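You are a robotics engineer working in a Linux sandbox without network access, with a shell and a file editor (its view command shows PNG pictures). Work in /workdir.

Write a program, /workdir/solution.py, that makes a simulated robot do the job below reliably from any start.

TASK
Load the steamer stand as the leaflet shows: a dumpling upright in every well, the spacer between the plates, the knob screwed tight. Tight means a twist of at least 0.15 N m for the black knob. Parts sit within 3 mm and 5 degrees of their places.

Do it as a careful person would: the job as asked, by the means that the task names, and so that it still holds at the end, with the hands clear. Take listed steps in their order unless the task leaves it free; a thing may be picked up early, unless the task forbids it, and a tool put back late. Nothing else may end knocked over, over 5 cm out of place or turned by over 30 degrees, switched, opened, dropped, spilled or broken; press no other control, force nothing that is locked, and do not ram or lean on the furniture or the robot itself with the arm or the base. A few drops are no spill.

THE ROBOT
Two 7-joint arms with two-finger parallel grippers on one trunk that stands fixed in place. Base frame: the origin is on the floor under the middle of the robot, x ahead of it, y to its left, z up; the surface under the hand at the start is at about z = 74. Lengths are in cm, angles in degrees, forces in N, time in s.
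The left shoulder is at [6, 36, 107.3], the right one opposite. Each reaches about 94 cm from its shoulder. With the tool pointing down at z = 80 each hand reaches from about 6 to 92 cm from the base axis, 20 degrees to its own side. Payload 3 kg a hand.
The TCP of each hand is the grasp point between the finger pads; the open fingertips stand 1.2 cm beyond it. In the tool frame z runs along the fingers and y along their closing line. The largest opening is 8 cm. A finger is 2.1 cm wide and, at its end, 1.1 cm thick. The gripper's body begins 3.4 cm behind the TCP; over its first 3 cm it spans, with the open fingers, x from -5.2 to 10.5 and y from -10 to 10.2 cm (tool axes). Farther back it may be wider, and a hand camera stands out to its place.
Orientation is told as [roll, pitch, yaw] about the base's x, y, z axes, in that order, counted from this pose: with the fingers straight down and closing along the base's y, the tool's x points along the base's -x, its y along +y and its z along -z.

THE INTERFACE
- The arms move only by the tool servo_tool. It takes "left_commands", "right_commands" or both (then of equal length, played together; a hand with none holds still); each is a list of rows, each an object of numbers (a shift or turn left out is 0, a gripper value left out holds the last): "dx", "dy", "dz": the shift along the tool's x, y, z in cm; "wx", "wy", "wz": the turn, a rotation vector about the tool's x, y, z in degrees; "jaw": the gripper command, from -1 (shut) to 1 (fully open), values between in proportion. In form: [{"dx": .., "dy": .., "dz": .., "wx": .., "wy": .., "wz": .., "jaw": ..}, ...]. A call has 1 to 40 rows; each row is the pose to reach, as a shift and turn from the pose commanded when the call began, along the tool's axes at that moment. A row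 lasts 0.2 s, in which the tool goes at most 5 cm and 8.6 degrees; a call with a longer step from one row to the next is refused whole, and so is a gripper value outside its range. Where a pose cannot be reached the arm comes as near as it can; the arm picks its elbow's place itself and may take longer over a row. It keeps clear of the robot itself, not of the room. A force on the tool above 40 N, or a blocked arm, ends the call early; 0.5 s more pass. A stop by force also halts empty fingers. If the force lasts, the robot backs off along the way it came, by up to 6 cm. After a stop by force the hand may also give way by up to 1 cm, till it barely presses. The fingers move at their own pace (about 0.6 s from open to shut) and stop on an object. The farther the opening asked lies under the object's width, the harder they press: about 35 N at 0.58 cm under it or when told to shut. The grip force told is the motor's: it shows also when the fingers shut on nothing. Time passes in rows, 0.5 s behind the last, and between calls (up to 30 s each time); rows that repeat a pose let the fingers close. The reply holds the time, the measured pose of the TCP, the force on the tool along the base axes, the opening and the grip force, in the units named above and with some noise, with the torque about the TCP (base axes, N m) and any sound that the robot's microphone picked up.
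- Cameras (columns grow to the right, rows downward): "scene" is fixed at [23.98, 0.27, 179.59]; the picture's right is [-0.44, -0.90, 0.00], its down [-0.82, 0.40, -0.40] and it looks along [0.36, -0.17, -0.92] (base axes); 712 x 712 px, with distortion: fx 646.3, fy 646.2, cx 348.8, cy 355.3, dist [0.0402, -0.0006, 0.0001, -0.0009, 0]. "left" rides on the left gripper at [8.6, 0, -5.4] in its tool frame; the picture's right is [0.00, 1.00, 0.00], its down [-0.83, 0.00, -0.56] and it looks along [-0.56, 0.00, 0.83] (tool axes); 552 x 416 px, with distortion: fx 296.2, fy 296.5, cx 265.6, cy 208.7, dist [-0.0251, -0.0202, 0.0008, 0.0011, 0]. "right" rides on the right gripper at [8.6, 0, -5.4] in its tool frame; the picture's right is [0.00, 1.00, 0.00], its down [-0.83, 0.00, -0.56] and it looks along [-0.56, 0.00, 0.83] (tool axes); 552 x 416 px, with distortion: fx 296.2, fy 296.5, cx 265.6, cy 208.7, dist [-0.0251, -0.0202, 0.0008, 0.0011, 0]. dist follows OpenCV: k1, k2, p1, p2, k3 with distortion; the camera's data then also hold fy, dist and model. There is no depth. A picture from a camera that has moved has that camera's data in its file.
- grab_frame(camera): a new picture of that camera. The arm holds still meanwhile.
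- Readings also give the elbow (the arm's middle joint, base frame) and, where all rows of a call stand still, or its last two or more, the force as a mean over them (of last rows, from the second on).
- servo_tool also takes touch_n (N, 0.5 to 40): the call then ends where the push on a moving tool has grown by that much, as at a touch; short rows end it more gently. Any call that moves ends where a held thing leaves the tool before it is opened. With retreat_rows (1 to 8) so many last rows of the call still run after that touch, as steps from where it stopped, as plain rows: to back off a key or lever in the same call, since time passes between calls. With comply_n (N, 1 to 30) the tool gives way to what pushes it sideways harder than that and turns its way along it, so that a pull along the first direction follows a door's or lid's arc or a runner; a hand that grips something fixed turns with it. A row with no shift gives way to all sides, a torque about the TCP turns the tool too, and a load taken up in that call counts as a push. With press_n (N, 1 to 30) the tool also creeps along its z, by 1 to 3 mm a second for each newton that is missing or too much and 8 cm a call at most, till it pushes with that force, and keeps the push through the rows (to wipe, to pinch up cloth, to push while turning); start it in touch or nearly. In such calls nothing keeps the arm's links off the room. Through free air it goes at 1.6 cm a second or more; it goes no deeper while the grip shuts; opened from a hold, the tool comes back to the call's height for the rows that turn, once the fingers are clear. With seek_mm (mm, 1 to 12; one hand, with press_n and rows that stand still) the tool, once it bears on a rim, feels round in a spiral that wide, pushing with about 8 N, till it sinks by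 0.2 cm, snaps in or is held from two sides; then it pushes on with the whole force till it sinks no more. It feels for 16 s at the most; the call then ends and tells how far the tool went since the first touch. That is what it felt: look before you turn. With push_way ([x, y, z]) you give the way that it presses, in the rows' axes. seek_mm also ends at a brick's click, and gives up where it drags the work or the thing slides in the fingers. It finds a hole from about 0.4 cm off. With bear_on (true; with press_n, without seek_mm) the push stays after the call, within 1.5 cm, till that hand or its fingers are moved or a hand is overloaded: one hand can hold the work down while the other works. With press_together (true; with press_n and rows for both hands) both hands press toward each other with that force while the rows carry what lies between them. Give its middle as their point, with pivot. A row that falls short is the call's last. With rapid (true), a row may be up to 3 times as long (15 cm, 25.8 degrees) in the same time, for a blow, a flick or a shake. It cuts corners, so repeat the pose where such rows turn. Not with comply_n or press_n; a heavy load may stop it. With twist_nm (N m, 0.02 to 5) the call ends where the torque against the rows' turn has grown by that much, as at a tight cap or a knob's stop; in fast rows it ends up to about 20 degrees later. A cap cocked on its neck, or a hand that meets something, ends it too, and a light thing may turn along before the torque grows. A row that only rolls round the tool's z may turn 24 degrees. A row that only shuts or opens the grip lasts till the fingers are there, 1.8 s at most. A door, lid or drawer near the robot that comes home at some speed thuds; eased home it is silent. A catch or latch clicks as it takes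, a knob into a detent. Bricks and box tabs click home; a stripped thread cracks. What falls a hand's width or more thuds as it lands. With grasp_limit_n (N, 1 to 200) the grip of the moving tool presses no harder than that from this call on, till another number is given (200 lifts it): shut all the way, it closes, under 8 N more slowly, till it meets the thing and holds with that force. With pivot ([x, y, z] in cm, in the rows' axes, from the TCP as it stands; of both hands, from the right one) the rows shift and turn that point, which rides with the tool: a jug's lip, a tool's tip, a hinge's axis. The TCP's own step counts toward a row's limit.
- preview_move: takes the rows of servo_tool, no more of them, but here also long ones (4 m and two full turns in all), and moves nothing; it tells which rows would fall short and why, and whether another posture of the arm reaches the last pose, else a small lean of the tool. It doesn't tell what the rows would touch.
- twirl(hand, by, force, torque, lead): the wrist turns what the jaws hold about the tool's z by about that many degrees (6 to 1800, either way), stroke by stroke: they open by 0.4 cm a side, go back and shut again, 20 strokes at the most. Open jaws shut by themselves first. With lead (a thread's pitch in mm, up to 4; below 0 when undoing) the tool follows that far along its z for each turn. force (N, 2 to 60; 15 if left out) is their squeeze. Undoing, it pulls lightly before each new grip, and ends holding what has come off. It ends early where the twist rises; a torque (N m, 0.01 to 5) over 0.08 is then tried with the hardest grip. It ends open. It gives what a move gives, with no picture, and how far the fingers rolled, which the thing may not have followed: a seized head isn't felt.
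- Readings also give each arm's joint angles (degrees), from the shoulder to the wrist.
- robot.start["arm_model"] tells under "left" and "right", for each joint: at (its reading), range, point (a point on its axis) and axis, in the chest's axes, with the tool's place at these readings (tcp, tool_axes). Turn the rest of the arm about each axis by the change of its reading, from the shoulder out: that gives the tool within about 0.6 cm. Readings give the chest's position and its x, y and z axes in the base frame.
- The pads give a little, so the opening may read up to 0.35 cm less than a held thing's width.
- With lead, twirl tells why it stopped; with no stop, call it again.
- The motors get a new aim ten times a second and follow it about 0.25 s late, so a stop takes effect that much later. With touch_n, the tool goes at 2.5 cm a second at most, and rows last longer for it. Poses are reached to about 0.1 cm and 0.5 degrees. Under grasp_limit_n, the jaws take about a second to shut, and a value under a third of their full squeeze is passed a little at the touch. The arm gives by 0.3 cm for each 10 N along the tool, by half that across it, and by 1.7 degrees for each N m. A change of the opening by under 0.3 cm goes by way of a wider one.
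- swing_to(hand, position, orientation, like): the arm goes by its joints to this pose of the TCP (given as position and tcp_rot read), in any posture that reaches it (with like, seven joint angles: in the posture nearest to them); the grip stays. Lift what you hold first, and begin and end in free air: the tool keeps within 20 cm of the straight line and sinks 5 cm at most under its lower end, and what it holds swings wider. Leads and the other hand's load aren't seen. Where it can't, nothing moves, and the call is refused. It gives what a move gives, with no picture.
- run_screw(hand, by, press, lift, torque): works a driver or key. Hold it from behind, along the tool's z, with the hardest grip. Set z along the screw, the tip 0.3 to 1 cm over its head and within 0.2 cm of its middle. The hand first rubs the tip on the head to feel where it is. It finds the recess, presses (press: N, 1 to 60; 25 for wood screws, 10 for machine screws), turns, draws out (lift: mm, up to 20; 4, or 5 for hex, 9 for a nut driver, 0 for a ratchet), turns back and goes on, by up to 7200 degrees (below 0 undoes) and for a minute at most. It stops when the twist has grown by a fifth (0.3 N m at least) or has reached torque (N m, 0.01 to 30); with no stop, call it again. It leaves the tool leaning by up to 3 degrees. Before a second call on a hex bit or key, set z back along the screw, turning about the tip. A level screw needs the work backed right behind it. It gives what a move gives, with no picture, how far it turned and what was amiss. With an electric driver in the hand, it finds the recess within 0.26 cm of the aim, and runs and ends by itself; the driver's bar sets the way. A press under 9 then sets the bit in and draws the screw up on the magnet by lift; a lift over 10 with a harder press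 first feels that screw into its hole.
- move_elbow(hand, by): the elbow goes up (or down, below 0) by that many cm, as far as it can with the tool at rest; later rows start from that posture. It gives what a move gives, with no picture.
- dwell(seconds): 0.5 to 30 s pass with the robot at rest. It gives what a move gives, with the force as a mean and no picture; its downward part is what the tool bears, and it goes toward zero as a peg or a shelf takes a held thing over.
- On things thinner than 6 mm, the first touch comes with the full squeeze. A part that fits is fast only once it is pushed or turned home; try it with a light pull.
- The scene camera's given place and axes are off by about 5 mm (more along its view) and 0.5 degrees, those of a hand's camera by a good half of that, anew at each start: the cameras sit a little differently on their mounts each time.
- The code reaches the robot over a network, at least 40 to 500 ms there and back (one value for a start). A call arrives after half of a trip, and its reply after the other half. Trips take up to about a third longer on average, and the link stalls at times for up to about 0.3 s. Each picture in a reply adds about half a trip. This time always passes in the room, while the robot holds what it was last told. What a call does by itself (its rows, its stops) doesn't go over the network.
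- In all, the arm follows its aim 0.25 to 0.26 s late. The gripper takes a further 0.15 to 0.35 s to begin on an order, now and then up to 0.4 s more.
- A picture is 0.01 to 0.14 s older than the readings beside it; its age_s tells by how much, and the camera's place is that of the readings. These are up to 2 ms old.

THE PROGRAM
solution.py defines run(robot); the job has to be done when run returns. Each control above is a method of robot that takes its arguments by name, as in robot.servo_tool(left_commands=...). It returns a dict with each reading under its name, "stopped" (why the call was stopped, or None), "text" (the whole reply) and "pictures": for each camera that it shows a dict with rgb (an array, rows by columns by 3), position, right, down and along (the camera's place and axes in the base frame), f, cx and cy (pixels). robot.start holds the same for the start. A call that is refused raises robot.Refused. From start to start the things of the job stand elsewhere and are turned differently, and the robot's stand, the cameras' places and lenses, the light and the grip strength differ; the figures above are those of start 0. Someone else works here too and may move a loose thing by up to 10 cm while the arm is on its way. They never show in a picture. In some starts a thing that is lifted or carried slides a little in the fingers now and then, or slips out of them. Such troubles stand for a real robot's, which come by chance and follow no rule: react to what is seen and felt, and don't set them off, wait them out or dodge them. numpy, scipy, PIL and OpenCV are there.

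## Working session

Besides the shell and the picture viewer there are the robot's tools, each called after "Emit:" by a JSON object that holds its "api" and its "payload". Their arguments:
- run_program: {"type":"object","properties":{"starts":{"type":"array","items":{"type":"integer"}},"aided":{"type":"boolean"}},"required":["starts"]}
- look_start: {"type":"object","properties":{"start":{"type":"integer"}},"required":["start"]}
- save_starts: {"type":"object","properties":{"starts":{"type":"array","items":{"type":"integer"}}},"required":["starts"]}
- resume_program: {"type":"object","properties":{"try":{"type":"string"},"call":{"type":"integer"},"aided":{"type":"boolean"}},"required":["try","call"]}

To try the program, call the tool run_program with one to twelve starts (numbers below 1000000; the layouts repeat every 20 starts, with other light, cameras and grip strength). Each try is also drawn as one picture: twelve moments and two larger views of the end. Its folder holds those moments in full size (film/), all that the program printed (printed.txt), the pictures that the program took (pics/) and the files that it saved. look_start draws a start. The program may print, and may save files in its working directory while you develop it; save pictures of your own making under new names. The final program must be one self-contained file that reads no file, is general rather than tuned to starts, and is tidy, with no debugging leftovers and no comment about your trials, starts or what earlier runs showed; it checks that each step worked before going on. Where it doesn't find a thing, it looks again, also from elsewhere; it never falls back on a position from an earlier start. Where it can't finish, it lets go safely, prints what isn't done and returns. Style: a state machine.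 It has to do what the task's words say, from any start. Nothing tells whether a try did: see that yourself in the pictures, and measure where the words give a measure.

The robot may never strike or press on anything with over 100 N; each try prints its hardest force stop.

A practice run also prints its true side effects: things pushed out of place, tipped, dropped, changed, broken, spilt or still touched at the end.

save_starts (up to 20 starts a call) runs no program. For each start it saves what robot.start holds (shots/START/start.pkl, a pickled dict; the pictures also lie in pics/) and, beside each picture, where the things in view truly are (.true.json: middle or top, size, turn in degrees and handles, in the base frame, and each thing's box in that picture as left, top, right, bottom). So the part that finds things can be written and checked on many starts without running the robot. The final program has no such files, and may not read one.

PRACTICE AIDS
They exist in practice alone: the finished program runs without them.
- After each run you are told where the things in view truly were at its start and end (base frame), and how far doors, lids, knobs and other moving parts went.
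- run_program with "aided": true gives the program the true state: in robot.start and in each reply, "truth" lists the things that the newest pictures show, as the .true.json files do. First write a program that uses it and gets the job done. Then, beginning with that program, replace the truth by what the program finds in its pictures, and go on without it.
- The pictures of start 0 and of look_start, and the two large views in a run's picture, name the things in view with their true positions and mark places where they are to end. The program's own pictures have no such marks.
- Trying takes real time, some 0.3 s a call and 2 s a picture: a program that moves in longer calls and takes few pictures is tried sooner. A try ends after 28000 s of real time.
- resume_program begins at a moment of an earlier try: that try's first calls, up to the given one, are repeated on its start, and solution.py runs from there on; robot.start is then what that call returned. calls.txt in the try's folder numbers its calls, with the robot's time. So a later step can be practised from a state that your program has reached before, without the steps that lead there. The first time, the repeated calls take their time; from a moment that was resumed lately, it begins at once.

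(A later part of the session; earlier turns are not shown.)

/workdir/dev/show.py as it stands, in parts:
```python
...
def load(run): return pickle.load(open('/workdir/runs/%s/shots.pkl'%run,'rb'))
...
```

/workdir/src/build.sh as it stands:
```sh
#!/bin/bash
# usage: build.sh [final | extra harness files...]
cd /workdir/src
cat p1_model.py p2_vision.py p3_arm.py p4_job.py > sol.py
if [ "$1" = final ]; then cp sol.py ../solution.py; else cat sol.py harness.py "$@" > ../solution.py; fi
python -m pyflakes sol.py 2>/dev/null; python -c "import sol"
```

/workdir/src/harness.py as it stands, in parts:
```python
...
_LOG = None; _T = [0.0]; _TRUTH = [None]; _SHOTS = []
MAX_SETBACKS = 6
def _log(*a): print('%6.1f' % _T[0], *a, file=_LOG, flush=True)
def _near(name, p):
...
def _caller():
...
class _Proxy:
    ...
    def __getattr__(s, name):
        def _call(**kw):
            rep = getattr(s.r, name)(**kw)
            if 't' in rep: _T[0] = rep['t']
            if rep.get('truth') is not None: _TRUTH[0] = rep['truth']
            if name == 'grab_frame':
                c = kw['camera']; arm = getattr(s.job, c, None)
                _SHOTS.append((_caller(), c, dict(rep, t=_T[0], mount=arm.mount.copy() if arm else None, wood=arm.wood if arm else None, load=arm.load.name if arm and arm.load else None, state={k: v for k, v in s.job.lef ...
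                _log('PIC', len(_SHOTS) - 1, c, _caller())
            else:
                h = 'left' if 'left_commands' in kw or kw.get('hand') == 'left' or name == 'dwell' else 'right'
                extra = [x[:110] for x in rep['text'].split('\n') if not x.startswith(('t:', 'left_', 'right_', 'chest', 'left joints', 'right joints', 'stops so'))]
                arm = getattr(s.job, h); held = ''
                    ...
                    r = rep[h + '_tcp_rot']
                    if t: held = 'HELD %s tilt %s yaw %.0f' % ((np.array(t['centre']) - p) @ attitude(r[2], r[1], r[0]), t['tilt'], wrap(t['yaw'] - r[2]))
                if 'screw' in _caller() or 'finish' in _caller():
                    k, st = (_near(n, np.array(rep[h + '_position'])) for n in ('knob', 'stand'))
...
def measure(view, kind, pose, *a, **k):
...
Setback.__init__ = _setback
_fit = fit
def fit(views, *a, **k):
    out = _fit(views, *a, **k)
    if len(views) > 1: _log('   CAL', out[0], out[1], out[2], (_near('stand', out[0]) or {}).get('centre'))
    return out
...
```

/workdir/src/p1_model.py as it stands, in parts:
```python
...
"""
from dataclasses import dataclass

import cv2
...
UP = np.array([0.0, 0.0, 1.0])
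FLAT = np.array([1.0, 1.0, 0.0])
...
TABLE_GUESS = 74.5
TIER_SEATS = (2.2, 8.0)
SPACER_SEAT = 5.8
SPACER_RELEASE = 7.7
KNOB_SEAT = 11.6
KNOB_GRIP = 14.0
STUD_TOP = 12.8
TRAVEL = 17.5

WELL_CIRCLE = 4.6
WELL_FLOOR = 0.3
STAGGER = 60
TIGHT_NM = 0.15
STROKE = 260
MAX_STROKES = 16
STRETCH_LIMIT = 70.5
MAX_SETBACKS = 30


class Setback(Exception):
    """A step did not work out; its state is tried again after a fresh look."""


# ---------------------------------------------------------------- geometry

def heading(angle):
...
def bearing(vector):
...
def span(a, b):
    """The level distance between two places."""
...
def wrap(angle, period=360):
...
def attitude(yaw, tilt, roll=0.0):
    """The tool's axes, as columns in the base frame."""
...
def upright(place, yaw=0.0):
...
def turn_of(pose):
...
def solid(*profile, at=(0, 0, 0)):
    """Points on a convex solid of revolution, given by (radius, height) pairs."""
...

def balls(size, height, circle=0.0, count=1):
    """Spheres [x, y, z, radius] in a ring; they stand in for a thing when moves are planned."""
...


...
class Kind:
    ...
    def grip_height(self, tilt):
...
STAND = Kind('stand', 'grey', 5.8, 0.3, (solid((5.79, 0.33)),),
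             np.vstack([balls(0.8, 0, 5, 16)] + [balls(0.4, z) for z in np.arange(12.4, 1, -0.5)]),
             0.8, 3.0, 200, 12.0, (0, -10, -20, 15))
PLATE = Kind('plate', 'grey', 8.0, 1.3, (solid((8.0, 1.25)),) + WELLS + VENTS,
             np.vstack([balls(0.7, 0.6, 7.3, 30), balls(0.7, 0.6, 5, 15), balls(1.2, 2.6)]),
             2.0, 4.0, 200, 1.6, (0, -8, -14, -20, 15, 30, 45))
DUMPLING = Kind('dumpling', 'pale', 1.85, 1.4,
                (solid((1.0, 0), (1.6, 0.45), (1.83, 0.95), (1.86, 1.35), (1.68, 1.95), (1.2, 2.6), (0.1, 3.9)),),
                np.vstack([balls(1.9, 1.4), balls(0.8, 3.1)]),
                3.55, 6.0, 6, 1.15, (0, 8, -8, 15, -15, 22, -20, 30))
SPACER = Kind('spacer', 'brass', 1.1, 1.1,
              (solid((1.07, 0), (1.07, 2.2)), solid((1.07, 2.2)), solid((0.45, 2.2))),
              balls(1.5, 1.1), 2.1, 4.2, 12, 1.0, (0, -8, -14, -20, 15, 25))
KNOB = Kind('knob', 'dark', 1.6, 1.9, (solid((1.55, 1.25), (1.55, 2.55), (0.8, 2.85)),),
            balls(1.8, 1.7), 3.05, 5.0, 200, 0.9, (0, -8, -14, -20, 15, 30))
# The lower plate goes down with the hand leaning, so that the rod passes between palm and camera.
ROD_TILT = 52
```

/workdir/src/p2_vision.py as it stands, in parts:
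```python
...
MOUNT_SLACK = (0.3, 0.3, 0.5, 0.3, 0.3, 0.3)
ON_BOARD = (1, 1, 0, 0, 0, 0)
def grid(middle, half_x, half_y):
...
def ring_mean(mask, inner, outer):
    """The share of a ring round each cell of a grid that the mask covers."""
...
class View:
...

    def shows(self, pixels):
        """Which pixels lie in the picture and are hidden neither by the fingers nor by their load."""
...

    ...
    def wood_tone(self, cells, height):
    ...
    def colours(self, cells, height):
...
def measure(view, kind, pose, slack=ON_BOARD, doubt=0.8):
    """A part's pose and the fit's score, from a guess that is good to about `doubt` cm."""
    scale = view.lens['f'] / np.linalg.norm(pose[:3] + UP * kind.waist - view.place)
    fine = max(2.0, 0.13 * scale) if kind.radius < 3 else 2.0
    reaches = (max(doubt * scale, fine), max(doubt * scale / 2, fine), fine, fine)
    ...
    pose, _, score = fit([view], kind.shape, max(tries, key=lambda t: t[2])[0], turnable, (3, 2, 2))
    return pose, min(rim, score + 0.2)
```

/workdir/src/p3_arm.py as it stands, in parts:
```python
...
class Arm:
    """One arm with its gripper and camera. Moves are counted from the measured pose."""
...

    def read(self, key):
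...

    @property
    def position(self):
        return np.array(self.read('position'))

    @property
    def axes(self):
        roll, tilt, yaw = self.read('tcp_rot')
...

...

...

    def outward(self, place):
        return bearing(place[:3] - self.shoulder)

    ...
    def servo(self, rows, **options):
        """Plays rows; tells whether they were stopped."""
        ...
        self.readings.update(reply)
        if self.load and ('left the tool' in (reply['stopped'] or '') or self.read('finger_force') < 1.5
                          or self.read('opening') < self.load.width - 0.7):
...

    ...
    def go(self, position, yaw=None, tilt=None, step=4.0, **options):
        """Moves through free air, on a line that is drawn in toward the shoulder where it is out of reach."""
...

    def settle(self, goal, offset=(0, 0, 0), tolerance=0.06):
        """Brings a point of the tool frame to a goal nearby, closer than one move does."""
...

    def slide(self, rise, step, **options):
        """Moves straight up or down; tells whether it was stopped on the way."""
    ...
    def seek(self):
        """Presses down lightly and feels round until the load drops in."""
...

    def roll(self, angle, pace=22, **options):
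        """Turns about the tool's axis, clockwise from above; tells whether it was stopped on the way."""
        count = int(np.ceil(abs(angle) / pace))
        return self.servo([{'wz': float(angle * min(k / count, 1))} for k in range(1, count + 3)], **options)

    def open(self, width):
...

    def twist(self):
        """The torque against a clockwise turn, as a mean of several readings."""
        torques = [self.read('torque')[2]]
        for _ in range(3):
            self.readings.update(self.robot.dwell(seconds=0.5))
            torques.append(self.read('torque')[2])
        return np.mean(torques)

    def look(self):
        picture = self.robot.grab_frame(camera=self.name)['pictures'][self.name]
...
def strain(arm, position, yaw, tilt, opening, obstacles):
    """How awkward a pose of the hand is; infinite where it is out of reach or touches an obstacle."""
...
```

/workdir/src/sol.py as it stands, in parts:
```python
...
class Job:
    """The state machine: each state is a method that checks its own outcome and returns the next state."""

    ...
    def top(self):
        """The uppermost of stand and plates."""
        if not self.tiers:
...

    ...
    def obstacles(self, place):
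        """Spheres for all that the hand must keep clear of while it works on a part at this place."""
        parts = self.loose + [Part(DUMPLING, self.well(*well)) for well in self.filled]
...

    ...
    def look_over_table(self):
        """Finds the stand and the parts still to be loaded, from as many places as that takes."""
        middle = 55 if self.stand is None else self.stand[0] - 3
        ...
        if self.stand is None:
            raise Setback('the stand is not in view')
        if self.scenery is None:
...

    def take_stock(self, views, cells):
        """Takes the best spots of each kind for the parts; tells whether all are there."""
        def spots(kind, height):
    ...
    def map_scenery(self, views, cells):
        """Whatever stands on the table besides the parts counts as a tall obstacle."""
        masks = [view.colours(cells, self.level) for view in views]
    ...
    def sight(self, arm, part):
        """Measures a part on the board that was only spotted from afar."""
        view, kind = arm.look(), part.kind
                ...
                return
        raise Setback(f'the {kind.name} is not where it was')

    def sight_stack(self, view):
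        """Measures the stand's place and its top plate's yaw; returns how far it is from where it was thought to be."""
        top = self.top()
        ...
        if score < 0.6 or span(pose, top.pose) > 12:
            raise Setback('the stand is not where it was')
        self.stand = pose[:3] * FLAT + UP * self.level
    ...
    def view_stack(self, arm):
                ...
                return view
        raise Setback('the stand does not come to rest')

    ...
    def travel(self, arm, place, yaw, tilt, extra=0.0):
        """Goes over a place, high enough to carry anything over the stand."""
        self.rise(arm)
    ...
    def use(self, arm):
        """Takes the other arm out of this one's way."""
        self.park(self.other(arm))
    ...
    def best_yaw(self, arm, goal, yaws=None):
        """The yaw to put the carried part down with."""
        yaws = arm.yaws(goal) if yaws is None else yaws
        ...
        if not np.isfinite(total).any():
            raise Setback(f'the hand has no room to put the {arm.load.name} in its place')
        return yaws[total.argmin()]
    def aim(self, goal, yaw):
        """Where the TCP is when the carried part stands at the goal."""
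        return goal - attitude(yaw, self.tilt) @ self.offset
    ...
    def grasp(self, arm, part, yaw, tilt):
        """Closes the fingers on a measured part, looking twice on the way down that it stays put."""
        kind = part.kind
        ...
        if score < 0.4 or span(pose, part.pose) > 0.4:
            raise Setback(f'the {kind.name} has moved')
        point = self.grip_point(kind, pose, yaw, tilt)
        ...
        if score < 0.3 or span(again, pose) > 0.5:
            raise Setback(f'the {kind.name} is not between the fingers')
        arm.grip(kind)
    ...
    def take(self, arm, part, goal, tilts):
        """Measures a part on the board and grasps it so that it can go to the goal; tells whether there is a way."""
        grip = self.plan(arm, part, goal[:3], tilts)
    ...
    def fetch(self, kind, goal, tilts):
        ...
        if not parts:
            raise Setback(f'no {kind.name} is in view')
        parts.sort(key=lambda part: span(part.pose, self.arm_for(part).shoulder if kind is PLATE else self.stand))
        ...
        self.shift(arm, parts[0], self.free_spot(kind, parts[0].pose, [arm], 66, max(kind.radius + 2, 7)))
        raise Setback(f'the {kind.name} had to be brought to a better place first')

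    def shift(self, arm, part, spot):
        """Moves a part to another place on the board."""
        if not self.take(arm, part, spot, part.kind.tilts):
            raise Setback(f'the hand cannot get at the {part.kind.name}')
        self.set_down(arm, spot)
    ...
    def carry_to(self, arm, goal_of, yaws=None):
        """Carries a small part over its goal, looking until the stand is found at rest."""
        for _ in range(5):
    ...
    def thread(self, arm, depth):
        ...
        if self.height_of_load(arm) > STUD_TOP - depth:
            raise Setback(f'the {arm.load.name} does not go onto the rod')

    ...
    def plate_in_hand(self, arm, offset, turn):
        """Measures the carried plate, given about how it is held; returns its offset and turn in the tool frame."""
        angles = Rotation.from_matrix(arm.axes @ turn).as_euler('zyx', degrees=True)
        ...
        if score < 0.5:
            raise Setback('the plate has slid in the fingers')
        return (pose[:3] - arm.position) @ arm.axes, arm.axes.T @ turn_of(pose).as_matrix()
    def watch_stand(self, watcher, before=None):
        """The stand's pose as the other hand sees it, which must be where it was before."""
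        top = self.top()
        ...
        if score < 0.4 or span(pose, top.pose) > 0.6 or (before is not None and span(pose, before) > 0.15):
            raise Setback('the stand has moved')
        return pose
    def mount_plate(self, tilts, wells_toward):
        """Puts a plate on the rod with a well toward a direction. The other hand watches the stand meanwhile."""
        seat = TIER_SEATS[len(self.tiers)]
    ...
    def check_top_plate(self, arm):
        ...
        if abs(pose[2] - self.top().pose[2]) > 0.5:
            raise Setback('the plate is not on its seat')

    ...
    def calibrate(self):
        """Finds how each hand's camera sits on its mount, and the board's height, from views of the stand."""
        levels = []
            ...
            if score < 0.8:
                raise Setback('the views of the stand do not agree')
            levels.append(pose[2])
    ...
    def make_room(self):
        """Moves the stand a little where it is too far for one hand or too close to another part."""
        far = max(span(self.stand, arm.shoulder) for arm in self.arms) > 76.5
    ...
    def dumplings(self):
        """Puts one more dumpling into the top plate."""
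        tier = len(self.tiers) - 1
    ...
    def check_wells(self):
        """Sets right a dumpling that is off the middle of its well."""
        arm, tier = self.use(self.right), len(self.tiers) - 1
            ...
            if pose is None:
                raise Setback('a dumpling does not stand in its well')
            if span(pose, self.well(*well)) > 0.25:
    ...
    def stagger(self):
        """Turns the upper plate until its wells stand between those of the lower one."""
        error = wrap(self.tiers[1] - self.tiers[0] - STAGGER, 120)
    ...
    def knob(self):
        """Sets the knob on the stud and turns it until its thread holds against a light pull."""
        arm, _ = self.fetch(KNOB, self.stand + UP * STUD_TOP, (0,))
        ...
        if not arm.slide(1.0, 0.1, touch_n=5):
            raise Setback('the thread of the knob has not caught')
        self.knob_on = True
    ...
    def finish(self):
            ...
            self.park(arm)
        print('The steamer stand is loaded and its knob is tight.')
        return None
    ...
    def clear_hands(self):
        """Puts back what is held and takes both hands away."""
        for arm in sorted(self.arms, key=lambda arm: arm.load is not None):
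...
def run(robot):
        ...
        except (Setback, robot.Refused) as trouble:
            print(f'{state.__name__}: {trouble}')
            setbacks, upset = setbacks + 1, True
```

```bash
cd /workdir/src && cp -r ../src ../src_023 && python - <<'E'
import re
def sub(fn, pairs):
    s=open(fn).read()
    for a,b in pairs:
        assert s.count(a)==1,(fn,a,s.count(a))
        s=s.replace(a,b)
    open(fn,'w').write(s)

sub('p1_model.py',[
("from dataclasses import dataclass\n","from contextlib import suppress\nfrom dataclasses import dataclass, field, replace\n"),
("TRAVEL = 17.5\n","TRAVEL = 17.5\nPARKED = 28\n"),
("""TIGHT_NM = 0.15
STROKE = 260
MAX_STROKES = 16
STRETCH_LIMIT = 70.5
MAX_SETBACKS = 30
""","""STROKE = 260
SEATED_NM = 0.09
TIGHT_NM = (0.22, 0.19, 0.17)  # asked for in successive goes; all lie over the leaflet's 0.15
STRETCH_LIMIT = 70.5
NEUTRAL_POSTURE = [0, 10, 0, 115, 0, 55]
MAX_SETBACKS = 25
MAX_STEPS = 140
"""),
("""# ---------------------------------------------------------------- geometry
""","""def first(options, complaint):
    for option in options:
        return option
    raise Setback(complaint)


# ---------------------------------------------------------------- geometry
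"""),
("""def balls(""","""def laid_down(points, waist, lean):
    \"\"\"A solid that has fallen over toward x, its waist over the origin.\"\"\"
    points = Rotation.from_euler('y', lean, degrees=True).apply(points - UP * waist)
    return points - UP * points[:, 2].min()


def balls("""),
("""3.55, 6.0, 6, 1.15, (0, 8, -8, 15, -15, 22, -20, 30))
""","""3.55, 6.0, 6, 0.5, (0, 8, -8, 15, -15, 22, -20, 30, 45))
IN_WELL = replace(DUMPLING, fingertips=1.15)  # the fingers stay over the well's rim
TOPPLED = replace(DUMPLING, shape=(laid_down(DUMPLING.shape[0], DUMPLING.waist, 124),), fingertips=0.4)
"""),
("""ROD_TILT = 52
""","""ROD_TILT = 52
# To stand a toppled dumpling up: the hand's yaw from the way its tip points, the tilts at taking and at letting go.
RIGHTING_GRIPS = ((180, -24, 54), (180, -20, 54), (0, 52, -24), (0, 45, -24),
                  (180, -10, 54), (180, 0, 54), (0, 20, -24), (0, 0, -24))
"""),
])

sub('p2_vision.py',[
("""    return pose, min(rim, score + 0.2)
""","""    return pose, min(rim, score + 0.2)


def misfit(views, kind, pose):
    \"\"\"How far, as a root mean square in cm, a part's outlines lie from the edges in the views.\"\"\"
    squares = []
    for view in views:
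        scale = view.scale(kind, pose)
        _, pixels, normals, _ = view.outline(kind.shape, pose, view.mount)
        if len(pixels) < 8:
            return np.inf
        edges, weights = view.edges(pixels, normals, np.full(len(pixels), max(0.5 * scale, 3)))
        misses = np.minimum(abs(((edges - pixels) * normals).sum(1)) / scale, 0.4)
        squares.append(np.mean(np.where(weights > 0.2, misses, 0.4) ** 2))
    return np.sqrt(np.mean(squares))


def toppled_pose(views, place):
    \"\"\"The pose of a dumpling that fits the views clearly better lying than standing, else None.\"\"\"
    standing = fit(views, DUMPLING.shape, upright(place), ON_BOARD, (10, 6, 4, 4))[0]
    lying = min((fit(views, TOPPLED.shape, upright(standing, yaw), (1, 1, 0, 30, 0, 0), (10, 6, 4))[0]
                 for yaw in range(0, 360, 30)), key=lambda pose: misfit(views, TOPPLED, pose))
    return lying if misfit(views, TOPPLED, lying) < 0.87 * misfit(views, DUMPLING, standing) else None
"""),
("""    scale = view.lens['f'] / np.linalg.norm(pose[:3] + UP * kind.waist - view.place)
""","""    scale = view.scale(kind, pose)
"""),
("""    def shows(self, pixels):""","""    def scale(self, kind, pose):
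        \"\"\"Pixels per cm at a part.\"\"\"
        return self.lens['f'] / np.linalg.norm(pose[:3] + UP * kind.waist - self.place)

    def shows(self, pixels):"""),
])

sub('p3_arm.py',[
("""    def twist(self):
        \"\"\"The torque against a clockwise turn, as a mean of several readings.\"\"\"
        torques = [self.read('torque')[2]]
        for _ in range(3):
            self.readings.update(self.robot.dwell(seconds=0.5))
            torques.append(self.read('torque')[2])
        return np.mean(torques)

""",""),
("""    def outward(self, place):""","""    @property
    def twisted(self):
        \"\"\"Whether shoulder and upper arm are wound against each other, which costs reach.\"\"\"
        return abs(self.read('joint angles')[2]) > 55

    def outward(self, place):"""),
("""    def settle(self""","""    def untwist(self):
        with suppress(self.robot.Refused):
            self.readings.update(self.robot.swing_to(
                hand=self.name, position=self.read('position'), orientation=self.read('tcp_rot'),
                like=NEUTRAL_POSTURE + [self.read('joint angles')[6]]))

    def settle(self"""),
("""    def roll(self, angle, pace=22, **options):
        \"\"\"Turns about the tool's axis, clockwise from above; tells whether it was stopped on the way.\"\"\"
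        count = int(np.ceil(abs(angle) / pace))
        return self.servo([{'wz': float(angle * min(k / count, 1))} for k in range(1, count + 3)], **options)
""","""    def roll(self, angle, pace=22, wait=0, **options):
        \"\"\"Turns about the tool's axis, clockwise from above, after some still rows; tells whether it was stopped.\"\"\"
        count = int(max(1, np.ceil(abs(angle) / pace)))
        shares = np.clip(np.arange(1 - wait, count + 3) / count, 0, 1)
        return self.servo([{'wz': float(angle * share)} for share in shares], **options)
"""),
])
E
cat > p4_job.py <<'E'


# ---------------------------------------------------------------- the job

SURVEY_STATIONS = ((0, 26), (12, 26), (-10, 26), (4, 19), (4, 36))  # ahead of the middle, to the hand's side
# Yaw from the outward direction, tilt, and the stand's place ahead of and beside the hand.
CALIBRATION_VIEWS = ((0, 0, 0, 0), (-80, 0, 4, -8), (-80, 22, -5, 8), (0, -10, 12, 0), (80, 22, -5, -8), (80, 0, 4, 8))
ON_ROD = (1, 1, 0.1, 0, 1, 1)
LOOSELY_ON_ROD = (1, 1, 1, 0, 3, 3)
ALONG_ROD = (0.1, 0.1, 1, 0, 0, 0)


@dataclass(eq=False)
class Part:
    kind: Kind
    pose: np.ndarray
    views: list = field(default_factory=list)  # taken on the way down to it

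    def body(self):
        return self.kind.body + np.r_[self.pose[:3], 0]


class Job:
    """The state machine: each state is a method that checks its own outcome and returns the next state."""

    def __init__(self, robot):
        readings = dict(robot.start)
        self.left, self.right = self.arms = Arm(robot, readings, 'left'), Arm(robot, readings, 'right')
        self.level = TABLE_GUESS
        self.stand = None     # its place on the board
        self.tiers = []       # the yaws of the plates on it
        self.filled = set()   # (tier, well) of the dumplings in it
        self.spacer_on = self.knob_on = self.tight = False
        self.goes = 0         # at tightening
        self.loose = []       # the parts that are still on the board
        self.toppled = None   # a dumpling that was found lying
        self.scenery = None   # spheres on the outline of whatever else stands on the table
        self.board = None     # the outline round the parts as they were found
        self.origin = None    # where the carried part can be put back
        self.offset = None    # of the carried part's underside, in the tool frame
        self.turn = None      # of the carried part, from the hand's yaw
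        self.tilt = None      # of the hand when the carried part is upright
        self.setbacks = 0
        self.interrupted = None

    # ------------------------------------------------------------ what is where

    def top(self):
        """The uppermost of stand and plates."""
        if not self.tiers:
            return Part(STAND, upright(self.stand))
        return Part(PLATE, upright(self.stand + UP * TIER_SEATS[len(self.tiers) - 1], self.tiers[-1]))

    def well(self, tier, well):
        return self.stand + WELL_CIRCLE * heading(self.tiers[tier] + 120 * well) + UP * (TIER_SEATS[tier] + WELL_FLOOR)

    def wanted(self):
        return {PLATE: 2 - len(self.tiers), KNOB: 1 - self.knob_on, SPACER: 1 - self.spacer_on,
                DUMPLING: 6 - len(self.filled)}

    def on_board(self, kind):
        return [part for part in self.loose if part.kind is kind]

    def obstacles(self, place):
        """Spheres for all that the hand must keep clear of while it works on a part at this place."""
        parts = self.loose + [Part(DUMPLING, self.well(*well)) for well in self.filled]
        if span(place, self.stand) > 1.2:
            parts += [Part(STAND, self.stand)] + [Part(SPACER, self.stand + UP * SPACER_SEAT)] * self.spacer_on
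            parts += [Part(KNOB, self.stand + UP * KNOB_SEAT)] * self.knob_on
        bodies = [part.body() for part in parts if np.linalg.norm(part.pose[:3] - place[:3]) > 1.2]
        for seat in TIER_SEATS[:len(self.tiers)]:
            plate = Part(PLATE, self.stand + UP * seat)
            if np.linalg.norm(plate.pose - place[:3]) > 1.2:
                on_plate = span(place, self.stand) < PLATE.radius and abs(place[2] - plate.pose[2]) < 1.5
                bodies.append(plate.body()[-1:] if on_plate else plate.body())
        return np.vstack(bodies + [self.scenery])

    def free_spots(self, part, room, arms, reach):
        """Places on the board within reach of these arms that have room round them, the nearest to the part first."""
        others = [other for other in self.loose + [self.top()] if span(other.pose, part.pose) > 1.2]
        cells = grid(part.pose, 30, 40)[::2, ::2].reshape(-1, 2)
        for x, y in cells[np.argsort(np.linalg.norm(cells - part.pose[:2], axis=1))]:
            if (cv2.pointPolygonTest(self.board, (x, y), True) > min(part.kind.radius, STAND.radius)
                    and all(span((x, y), arm.shoulder) < reach for arm in arms)
                    and all(span((x, y), other.pose) > other.kind.radius + room for other in others)):
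                yield np.array([x, y, self.level])

    # ------------------------------------------------------------ looking

    def look_over_table(self):
        """Finds the stand and the parts still to be loaded, from as many places as that takes."""
        middle = 55 if self.stand is None else self.stand[0] - 3
        cells, views = grid((middle + 12, 0), 42, 68), []
        for ahead, aside in SURVEY_STATIONS:
            for arm in self.arms:
                arm.open(8)
                arm.go(np.array([middle + ahead, arm.side * aside, self.level + 38]), 0, 10)
                views.append(arm.look())
                if arm.wood is None:
                    arm.wood = views[-1].wood = views[-1].wood_tone(cells, self.level)
            complete = self.take_stock(views, cells)
            if complete and (self.scenery is not None or len(views) > 2):
                break
        for arm in self.arms:
            self.park(arm)
        if self.stand is None:
            raise Setback('the stand is not in view')
        if self.scenery is None:
            self.map_scenery(views, cells)

    def take_stock(self, views, cells):
        """Takes the best spots of each kind for the parts; tells whether all are there."""
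        def spots(kind, height):
            found = [spot for view in views for spot in view.spots(kind, cells, height)]
            return [place for score, place in sorted(found, key=lambda spot: -spot[0]) if score > 0.6]

        top = self.top() if self.tiers else Part(STAND, UP * self.level)
        places = [place for place in spots(top.kind, top.pose[2]) if not self.tiers or span(place, self.stand) < 12]
        if places:
            self.stand = places[0] * FLAT + UP * self.level
        elif self.stand is None:
            return False
        self.loose = []
        for kind, count in self.wanted().items():
            for place in spots(kind, self.level) if count else ():
                apart = all(span(place, part.pose) > kind.radius + part.kind.radius - 1
                            for part in self.loose + [self.top()])
                if apart and len(self.on_board(kind)) < count:
                    self.loose.append(Part(kind, upright(place)))
        return bool(places) and len(self.loose) == sum(self.wanted().values())

    def map_scenery(self, views, cells):
        """Whatever stands on the table besides the parts counts as a tall obstacle."""
        masks = [view.colours(cells, self.level) for view in views]
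        seen, ground, blue = (np.any([mask[name] for mask in masks], axis=0) for name in ('seen', 'ground', 'blue'))
        table = cv2.fillConvexPoly(np.zeros(ground.shape, np.uint8), cv2.convexHull(cv2.findNonZero(np.uint8(ground))), 1)
        other = ring_mean(seen & ~ground & (blue | (table > 0)), 0, 1.25) > 0.95
        parts = self.loose + [self.top()]
        for part in parts:
            other &= np.linalg.norm(cells - part.pose[:2], axis=2) > part.kind.radius + 2
        outlines = cv2.findContours(np.uint8(other), cv2.RETR_EXTERNAL, cv2.CHAIN_APPROX_NONE)[0]
        self.scenery = np.array([[*cells[row, column], self.level + height, 2.2]
                                 for outline in outlines if len(outline) > 40
                                 for column, row in outline[::8, 0] for height in range(1, 27, 3)]).reshape(-1, 4)
        rims = np.vstack([solid((part.kind.radius, 0), at=part.pose[:3]) for part in parts])
        self.board = cv2.convexHull(np.float32(rims[:, :2]))

    def sight(self, arm, part):
        """Measures a part on the board that was only spotted from afar."""
        view, kind = arm.look(), part.kind
        spots = view.spots(kind, grid(part.pose, kind.radius + 5, kind.radius + 5), self.level)
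        for place in [place for _, place in spots if span(place, part.pose) < 2.5]:
            pose, score = measure(view, kind, upright(place))
            if score > 0.45:
                part.pose, part.views = pose, [view]
                return
        raise Setback(f'the {kind.name} is not where it was')

    def sight_stack(self, view):
        """Measures the stand's place and its top plate's yaw; returns how far it is from where it was thought to be."""
        top = self.top()
        slack = ON_ROD if self.tiers else ON_BOARD
        pose, score = measure(view, top.kind, top.pose, slack)
        if score < 0.6:
            for _, place in view.spots(top.kind, grid(top.pose, 20, 20), top.pose[2])[:1]:
                pose, score = measure(view, top.kind, upright(place, top.pose[3]), slack)
        if score < 0.6 or span(pose, top.pose) > 12:
            raise Setback('the stand is not where it was')
        self.stand = pose[:3] * FLAT + UP * self.level
        if self.tiers:
            self.tiers[-1] += wrap(pose[3] - self.tiers[-1], 120)
        return span(pose, top.pose)

    def view_stack(self, arm):
        """Looks down on the stand, from another side after each setback, until it is at rest; returns that view."""
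        self.use(arm)
        for _ in range(5):
            yaw = arm.yaw if span(arm.position, self.stand) < 7 else arm.outward(self.stand) + wrap(45 * self.setbacks, 135)
            self.travel(arm, self.stand + heading(yaw), yaw, 10, extra=3 * len(self.tiers))
            view = arm.look()
            if self.sight_stack(view) < 0.2:
                return view
        raise Setback('the stand does not come to rest')

    def sits_on_rod(self, view, kind, seat):
        pose, score = measure(view, kind, upright(self.stand + UP * seat), ALONG_ROD)
        return score > 0.4 and abs(pose[2] - self.level - seat) < 0.5

    def watch_stand(self, watcher, before=None):
        """The stand's pose as the other hand sees it, which must be where it was before."""
        top = self.top()
        pose, score = measure(watcher.look(), top.kind, top.pose)
        if score < 0.4 or span(pose, top.pose) > 0.6 or (before is not None and span(pose, before) > 0.15):
            raise Setback('the stand has moved')
        return pose

    def plate_in_hand(self, arm, offset, turn):
        """Measures the carried plate, given about how it is held; returns its offset and turn in the tool frame."""
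        angles = Rotation.from_matrix(arm.axes @ turn).as_euler('zyx', degrees=True)
        pose, score = measure(arm.look(), PLATE, np.r_[arm.position + arm.axes @ offset, angles], LOOSELY_ON_ROD)
        if score < 0.5:
            raise Setback('the plate has slid in the fingers')
        return (pose[:3] - arm.position) @ arm.axes, arm.axes.T @ turn_of(pose).as_matrix()

    # ------------------------------------------------------------ moving

    def rise(self, arm):
        if arm.position[2] < self.level + TRAVEL - 1:
            arm.go(arm.position * FLAT + UP * (self.level + TRAVEL), step=2.5)

    def travel(self, arm, place, yaw, tilt, extra=0.0):
        """Goes over a place, high enough to carry anything over the stand."""
        self.rise(arm)
        place = place[:3] * FLAT + UP * self.level
        arm.go(place + UP * (TRAVEL + extra), yaw, tilt, step=3 if arm.load else 4)
        if arm.twisted and not arm.load:
            arm.go(place + UP * PARKED)
            arm.untwist()
            arm.go(place + UP * (TRAVEL + extra), yaw, tilt)

    def park(self, arm):
        place = arm.shoulder * FLAT + [53, arm.side * 15, self.level + PARKED]
        if np.linalg.norm(arm.position - place) > 2:
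            self.rise(arm)
            arm.go(place, 0, 0)
        if arm.twisted:
            arm.untwist()

    def other(self, arm):
        return self.right if arm is self.left else self.left

    def use(self, arm):
        """Takes the other arm out of this one's way."""
        self.park(self.other(arm))
        return arm

    def arm_for(self, part):
        return self.left if part.pose[1] > self.stand[1] else self.right

    def grip_point(self, kind, place, yaw, tilt):
        return place[:3] + UP * kind.grip_height(tilt) + heading(yaw) * 0.2 * (tilt == ROD_TILT)

    def strains(self, arm, kind, place, tilt, yaws):
        obstacles = self.obstacles(place)
        return np.array([strain(arm, self.grip_point(kind, place, yaw, tilt), yaw, tilt, kind.gape, obstacles)
                         for yaw in yaws])

    def plan(self, arm, part, goal, tilts):
        """The yaw to take a part with and a tilt that also serves at the goal, or None. The goal may name a yaw."""
        best, least = None, np.inf
        here, there = arm.yaws(part.pose), arm.yaws(goal)
        turns = there - here[:, None]
        detours = abs(turns) / 1000
        if len(goal) > 3:
            detours[abs(wrap(part.pose[3] + turns - goal[3], 120)) > 5] = np.inf
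        for rank, tilt in enumerate(tilts):
            total = self.strains(arm, part.kind, part.pose, tilt, here) + 0.08 * rank
            total += (self.strains(arm, part.kind, goal, tilt, there) + detours).min(axis=1)
            if total.min() < least:
                best, least = (here[total.argmin()], tilt), total.min()
        return best

    def best_yaw(self, arm, goal, yaws=None):
        """The yaw to put the carried part down with."""
        yaws = arm.yaws(goal) if yaws is None else yaws
        if len(goal) > 3:
            yaws = yaws[abs(wrap(yaws + self.turn - goal[3], 120)) < 6.5]
        total = self.strains(arm, arm.load, goal, self.tilt, yaws) + abs(yaws - arm.yaw) / 1000
        if not np.isfinite(total).any():
            raise Setback(f'the hand has no room to put the {arm.load.name} in its place')
        return yaws[total.argmin()]

    def aim(self, goal, yaw):
        """Where the TCP is when the carried part stands at the goal."""
        return goal[:3] - attitude(yaw, self.tilt) @ self.offset

    def load_place(self, arm):
        return arm.position + arm.axes @ self.offset

    def load_height(self, arm):
        return self.load_place(arm)[2] - self.level

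    # ------------------------------------------------------------ handling

    def grasp(self, arm, part, yaw, tilt):
        """Closes the fingers on a measured part, looking twice on the way down that it stays put."""
        kind = part.kind
        slack = ON_ROD if kind is PLATE and span(part.pose, self.stand) < 1 else ON_BOARD
        arm.open(kind.gape)
        if span(arm.position, part.pose) > 2 or abs(arm.tilt - tilt) + abs(arm.yaw - yaw) > 5:
            self.travel(arm, part.pose, yaw, tilt)
        arm.go(self.grip_point(kind, part.pose, yaw, tilt) + 5 * UP, yaw, tilt, step=2.5)
        hover = arm.look()
        pose, score = measure(hover, kind, part.pose, slack)
        if score < 0.35 or span(pose, part.pose) > 0.4:
            raise Setback(f'the {kind.name} has moved')
        point = self.grip_point(kind, pose, yaw, tilt)
        arm.go(point, yaw, tilt, step=1, touch_n=5)
        arm.settle(point, tolerance=0.1)
        close = arm.look()
        again, score = measure(close, kind, pose, slack)
        if score < 0.3 or span(again, pose) > 0.5:
            raise Setback(f'the {kind.name} is not between the fingers')
        lying = toppled_pose(part.views + [hover, close], pose) if kind is DUMPLING else None
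        if lying is not None:
            self.toppled = Part(TOPPLED, lying)
            raise Setback('the dumpling lies on its side')
        arm.grip(kind)
        part.pose, self.origin, self.turn, self.tilt = pose, pose[:3], pose[3] - arm.yaw, tilt
        self.offset = (pose[:3] - arm.position) @ arm.axes * [1, 0, 1]
        self.loose = [other for other in self.loose if span(other.pose, pose) > 1.2]

    def grasp_in_place(self, arm, part, tilts):
        grip = self.plan(arm, part, part.pose[:3], tilts)
        if not grip:
            raise Setback(f'the hand cannot get at the {part.kind.name}')
        self.grasp(arm, part, *grip)

    def take(self, arm, part, goal, tilts):
        """Measures a part on the board and grasps it so that it can go to the goal; tells whether there is a way."""
        grip = self.plan(arm, part, goal[:3], tilts)
        if grip:
            self.use(arm).open(part.kind.gape)
            self.travel(arm, part.pose, grip[0], min(grip[1], 15))
            self.sight(arm, part)
            grip = self.plan(arm, part, goal, tilts)
        if grip:
            self.grasp(arm, part, *grip)
        return bool(grip)

    def fetch(self, kind, goal, tilts):
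        """Takes the handiest part of this kind and returns the arm. Where none is handy, one is first moved."""
        parts = sorted(self.on_board(kind),
                       key=lambda part: span(part.pose, self.arm_for(part).shoulder if kind is PLATE else self.stand))
        for part in parts:
            if self.take(self.arm_for(part), part, goal, tilts):
                return self.arm_for(part)
        part = first(parts, f'no {kind.name} is in view')
        arm = self.arm_for(part)
        spot = first(self.free_spots(part, max(kind.radius + 2, 7), [arm], 66), f'no place is free for the {kind.name}')
        self.shift(arm, part, upright(spot, part.pose[3] + 40) if kind is PLATE else spot)
        raise Setback(f'the {kind.name} had to be brought to a better place first')

    def shift(self, arm, part, spot):
        """Moves a part to another place on the board."""
        if not self.take(arm, part, spot, part.kind.tilts):
            raise Setback(f'the hand cannot get at the {part.kind.name}')
        self.set_down(arm, spot)

    def set_down(self, arm, spot):
        if arm.load is STAND:
            arm.slide(0.7 if span(spot, self.origin) < 6 else 4.5, 0.7)
            arm.go(self.aim(spot, arm.yaw) * FLAT + UP * arm.position[2], step=1)
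            self.stand = spot
        else:
            yaw = self.best_yaw(arm, spot)
            self.travel(arm, self.aim(spot, yaw), yaw, self.tilt)
            arm.go(self.aim(spot, yaw) + 3 * UP, step=2, touch_n=6)
        self.lower_and_let_go(arm, spot[2])

    def lower_and_let_go(self, arm, height):
        arm.slide(height - self.load_place(arm)[2] - 0.8, 0.2, touch_n=2)
        self.let_go(arm)

    def let_go(self, arm):
        arm.open(arm.load.gape)
        self.rise(arm)

    def carry_to(self, arm, goal_of, yaws=None):
        """Carries a small part over its goal, looking until the stand is found at rest."""
        for _ in range(5):
            yaw = self.best_yaw(arm, goal_of(), yaws)
            self.travel(arm, self.aim(goal_of(), yaw), yaw, self.tilt)
            if self.sight_stack(arm.look()) < 0.5:
                return
        raise Setback('the stand does not come to rest')

    def touch_stud(self, arm, depth):
        """Lowers the carried part over the stud until it is this deep or meets something."""
        arm.settle(self.stand + UP * (STUD_TOP + 1.1), self.offset)
        arm.slide(-1.1 - depth, 0.15, touch_n=3)

    def thread(self, arm, seat):
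        """Brings the carried part's bore over the rod, feeling round if it meets the stud's end."""
        self.touch_stud(arm, 1.8)
        if self.load_height(arm) > STUD_TOP - 1.2:
            arm.seek()
        if self.load_height(arm) > STUD_TOP - 1.2:
            raise Setback(f'the {arm.load.name} does not go onto the rod')
        self.origin = self.stand + UP * seat

    def over_well(self, kind, well):
        """Where a dumpling is let go: as deep in its well as the fingers get."""
        return self.well(*well) + UP * (IN_WELL.fingertips - kind.fingertips)

    def seat_dumpling(self, arm, well):
        goal = self.over_well(arm.load, well)
        if self.load_place(arm)[2] > goal[2] + 3:
            arm.go(self.aim(goal, arm.yaw) + 2.2 * UP, step=2, touch_n=4)
        arm.settle(goal + 0.8 * UP, self.offset)
        if arm.slide(goal[2] - self.load_place(arm)[2], 0.15, touch_n=1.2):
            arm.slide(0.1, 0.1)
        self.filled.add(well)
        self.let_go(arm)

    def mount_plate(self, tilts, wells_toward):
        """Puts a plate on the rod with a well toward a direction. The other hand watches the stand meanwhile."""
        seat = TIER_SEATS[len(self.tiers)]
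        goal = upright(self.stand + UP * seat, wells_toward)
        arm = self.fetch(PLATE, goal, tilts)
        turn = arm.axes.T @ turn_of(upright(self.origin, arm.yaw + self.turn)).as_matrix()
        taken, turn = self.plate_in_hand(arm, self.offset, turn)
        yaw = self.best_yaw(arm, goal)
        self.rise(arm)

        watcher = self.other(arm)
        watcher.go(self.stand + 28 * heading(100 * watcher.side) + 22 * UP, -80 * watcher.side, -15)
        watched = self.watch_stand(watcher)
        self.travel(arm, self.aim(self.stand, yaw), yaw, self.tilt)
        now, turn = self.plate_in_hand(arm, taken, turn)
        self.offset = self.offset + now - taken
        axes = arm.axes @ turn
        self.tilt = arm.tilt - np.degrees(np.arcsin(axes[:, 2] @ heading(yaw)))
        yaw = arm.yaw - wrap(bearing(axes[:, 0]) - wells_toward, 120)
        arm.go(self.aim(self.stand + UP * (STUD_TOP + 1.3), yaw), yaw, self.tilt)
        self.watch_stand(watcher, watched)

        self.thread(arm, seat)
        self.tiers.append(wells_toward)
        arm.slide(seat + 0.9 - self.load_height(arm), 0.4, touch_n=6)
        self.lower_and_let_go(arm, self.level + seat)
        self.park(watcher)

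    def check_top_plate(self):
        view = self.view_stack(self.left)
        pose, _ = measure(view, PLATE, self.top().pose, LOOSELY_ON_ROD)
        if abs(pose[2] - self.top().pose[2]) > 0.5:
            raise Setback('the plate is not on its seat')

    def grip_knob(self):
        """Grips the knob on the stud with the wrist wound back; returns the arm."""
        arm = self.use(self.left)
        yaw = arm.yaws(self.stand)[-1]
        arm.open(KNOB.gape)
        if span(arm.position, self.stand) < 1.5 and abs(arm.tilt) < 3:
            arm.slide(self.level + KNOB_GRIP + 1.5 - arm.position[2], 1)
            arm.roll(arm.yaw - yaw)
        else:
            self.travel(arm, self.stand, yaw, 0)
        if self.sight_stack(arm.look()) > 1:
            raise Setback('the stand has moved')
        arm.go(self.stand + UP * KNOB_GRIP, yaw, 0, step=1, touch_n=5)
        arm.settle(self.stand + UP * KNOB_GRIP, tolerance=0.1)
        arm.grip(KNOB)
        arm.load = None
        return arm

    def clear_hands(self):
        """Puts back what is held and takes both hands away."""
        for arm in sorted(self.arms, key=lambda arm: arm.load is not None):
            if arm.load is STAND or (arm.load and span(self.load_place(arm), self.origin) < 1):
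                self.lower_and_let_go(arm, self.origin[2])
            elif arm.load:
                self.set_down(arm, self.origin)
            elif arm.position[2] < self.level + TRAVEL - 1 and arm.read('opening') < 5:
                arm.open(max(arm.read('opening') + 1, 4))
            self.park(arm)

    # ------------------------------------------------------------ the states

    def begin(self):
        for arm in self.arms:
            self.park(arm)
        self.look_over_table()
        return self.calibrate

    def calibrate(self):
        """Finds how each hand's camera sits on its mount, and the board's height, from views of the stand."""
        levels = []
        for arm in (self.right, self.left):
            self.use(arm).open(8)
            views = []
            for turn, tilt, ahead, aside in CALIBRATION_VIEWS:
                yaw = arm.outward(self.stand) + turn
                self.travel(arm, self.stand - ahead * heading(yaw) - aside * heading(yaw + 90), yaw, tilt, extra=1)
                arm.slide(0, 1)
                views.append(arm.look())
                places = [place for _, place in views[-1].spots(STAND, grid(self.stand, 10, 10), self.level)]
                if not places or span(places[0], self.stand) > 2.5:
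                    raise Setback('the stand has moved')
            pose, mount, score = fit(views, STAND.shape, upright(self.stand), (2, 2, 2, 0, 0, 0),
                                     (24, 12, 6, 3, 2, 2), MOUNT_SLACK)
            if score < 0.8:
                raise Setback('the views of the stand do not agree')
            levels.append(pose[2])
            arm.mount, self.stand = mount, pose[:3]
        self.level = self.stand[2] = np.mean(levels)
        for part in self.loose:
            part.pose[2] = self.level
        return self.make_room

    def make_room(self):
        """Moves the stand a little where it is too far for one hand or too close to another part."""
        far = max(span(self.stand, arm.shoulder) for arm in self.arms) > 76.5
        crowded = any(span(part.pose, self.stand) < PLATE.radius + part.kind.radius + (1 if part.kind is PLATE else 3)
                      for part in self.loose)
        if far or crowded:
            spot = first(self.free_spots(self.top(), PLATE.radius + 3.5, self.arms, 75.5), 'no place is free for the stand')
            self.shift(min(self.arms, key=lambda arm: span(arm.shoulder, self.stand)), self.top(), spot)
        return self.lower_plate

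    def lower_plate(self):
        if not self.tiers:
            self.view_stack(self.left)
            self.mount_plate((ROD_TILT,), self.right.outward(self.stand) + 60)
        self.check_top_plate()
        return self.dumplings

    def dumplings(self):
        """Puts one more dumpling into the top plate."""
        if self.toppled:
            return self.stand_up
        tier = len(self.tiers) - 1
        for well in [(tier, k) for k in range(3) if (tier, k) not in self.filled][:1]:
            arm = self.fetch(DUMPLING, self.over_well(DUMPLING, well), DUMPLING.tilts)
            self.carry_to(arm, lambda: self.over_well(DUMPLING, well))
            self.seat_dumpling(arm, well)
        return self.check_wells

    def stand_up(self):
        """Takes a toppled dumpling across its axis and sets it down with the hand leaning the other way."""
        part, self.toppled = self.toppled, None
        arm = self.use(self.arm_for(part))
        yaws = arm.yaws(part.pose)
        grips = [(yaws[0] + (part.pose[3] + turn - yaws[0]) % 360, *tilts) for turn, *tilts in RIGHTING_GRIPS]
        yaw, tilt, other_tilt = first(
            (grip for grip in grips if grip[0] <= yaws[-1] and self.strains(arm, TOPPLED, part.pose, grip[1], grip[:1]) < 4),
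            'the hand cannot get at the toppled dumpling')
        self.grasp(arm, part, yaw, tilt)
        spot = first((spot for spot in self.free_spots(part, 5, [arm], 70)
                      if self.strains(arm, TOPPLED, spot, other_tilt, arm.yaws(spot)).min() < 1),
                     'no place is free for the toppled dumpling')
        self.origin, self.tilt = spot, other_tilt
        self.set_down(arm, spot)
        self.interrupted = self.dumplings
        return self.recover

    def check_wells(self):
        """Sets right a dumpling that is off the middle of its well."""
        arm, tier = self.right, len(self.tiers) - 1
        view = self.view_stack(arm)
        for well in [well for well in self.filled if well[0] == tier]:
            pose, score = measure(view, IN_WELL, upright(self.well(*well)), doubt=0.6)
            if score < 0.35:
                raise Setback('a dumpling does not stand in its well')
            if span(pose, self.well(*well)) > 0.25:
                self.grasp_in_place(arm, Part(IN_WELL, pose), DUMPLING.tilts)
                arm.slide(0.8, 0.4)
                self.seat_dumpling(arm, well)
                return self.check_wells
        if len(self.filled) < 3 * len(self.tiers):
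            return self.dumplings
        return self.finish if self.tight else self.knob if tier else self.spacer

    def spacer(self):
        self.spacer_on = self.sits_on_rod(self.view_stack(self.right), SPACER, SPACER_SEAT)
        if self.spacer_on:
            return self.upper_plate
        arm = self.fetch(SPACER, self.stand + UP * SPACER_RELEASE, SPACER.tilts)
        self.carry_to(arm, lambda: self.stand + UP * SPACER_RELEASE)
        self.thread(arm, SPACER_RELEASE + 0.8)
        arm.slide(SPACER_RELEASE - self.load_height(arm), 0.4, touch_n=4)
        self.let_go(arm)
        return self.spacer

    def upper_plate(self):
        if len(self.tiers) < 2:
            self.view_stack(self.left)
            self.mount_plate(PLATE.tilts[:4], self.tiers[0] + STAGGER)
        self.check_top_plate()
        return self.stagger

    def stagger(self):
        """Turns the upper plate until its wells stand between those of the lower one."""
        error = wrap(self.tiers[1] - self.tiers[0] - STAGGER, 120)
        if abs(error) < 2:
            return self.dumplings
        arm = self.use(self.left)
        self.grasp_in_place(arm, self.top(), (0, -8))
        arm.slide(0.3, 0.3)
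        arm.go(arm.position, arm.yaw - error)
        self.lower_and_let_go(arm, self.origin[2])
        return self.upper_plate

    def knob(self):
        """Sets the knob on the stud and turns it until its thread holds against a light pull."""
        arm = self.fetch(KNOB, self.stand + UP * STUD_TOP, (0,))
        self.carry_to(arm, lambda: self.stand + UP * STUD_TOP, arm.yaws(self.stand)[-1:])
        self.touch_stud(arm, 1.0)
        arm.roll(STROKE, press_n=3)
        if not arm.slide(1.0, 0.1, touch_n=5):
            raise Setback('the thread of the knob has not caught')
        self.knob_on = True
        arm.open(KNOB.gape)
        return self.screw

    def screw(self):
        """One stroke on the knob, which ends early where the knob meets its seat."""
        arm = self.grip_knob()
        seated = arm.roll(STROKE, wait=1, press_n=4, twist_nm=SEATED_NM)
        arm.open(KNOB.gape)
        return self.tighten if seated else self.screw

    def tighten(self):
        """Turns slowly until the torque is reached, pressing down so that the stand does not turn along."""
        arm = self.grip_knob()
        press = min(0.5 * arm.read('finger_force'), 15)
        torque = TIGHT_NM[min(self.goes, len(TIGHT_NM) - 1)]
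        self.goes += 1
        if arm.roll(40, pace=2, wait=5, press_n=press, twist_nm=torque) and 'torque grew' in arm.readings['stopped']:
            arm.roll(4, pace=2, press_n=press)
            self.tight = True
        arm.open(KNOB.gape)
        return self.check_knob if self.tight else self.screw

    def check_knob(self):
        if not self.sits_on_rod(self.view_stack(self.left), KNOB, KNOB_SEAT):
            raise Setback('the knob is not on its seat')
        return self.check_wells

    def finish(self):
        self.clear_hands()
        print('The steamer stand is loaded and its knob is tight.')

    def recover(self):
        self.clear_hands()
        self.look_over_table()
        return self.interrupted

    def give_up(self):
        for _ in range(3):
            with suppress(Setback, self.left.robot.Refused):
                self.clear_hands()
        missing = [f'{kind.name} ({count})' for kind, count in self.wanted().items() if count]
        print(f'Not done. Still to be loaded: {", ".join(missing) or "nothing"}.',
              'The last check failed.' if self.tight else 'The knob is not tight.')

    def after_setback(self, state, trouble):
        print(f'{state.__name__}: {trouble}')
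        self.setbacks += 1
        if state != self.recover:
            self.interrupted = state
        return self.recover if self.setbacks <= MAX_SETBACKS else self.give_up


def run(robot):
    job = Job(robot)
    state = job.begin
    for _ in range(MAX_STEPS):
        try:
            state = state()
        except (Setback, robot.Refused) as trouble:
            state = job.after_setback(state, trouble)
        if state is None:
            return
    job.give_up()
E
python - <<'E'
s=open('/workdir/src/harness.py').read()
s=s.replace("if 'screw' in _caller() or 'finish' in _caller():","if any(w in _caller() for w in ('screw','tighten','check_knob')):")
s=s.replace("_fit = fit\n","""_tp = toppled_pose
def toppled_pose(views, place):
    out = _tp(views, place); t = _near('dumpling', place)
    _log('   TOPPLED?', out, len(views), 'truth tilt', t and t['tilt'])
    return out
_fit = fit
""").replace("if len(views) > 1: _log","if len(views) > 3: _log").replace("MAX_SETBACKS = 6","MAX_SETBACKS = 8")
open('/workdir/src/harness.py','w').write(s)
E
./build.sh; grep -h "torque grew" ../runs/023_start2/log.txt | head -1 | cut -c150-
```

```text
-95 z 86.6 ['stopped in row 5 (left hand): the torque grew by the amount asked; the commanded pose is now the measured one']
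```

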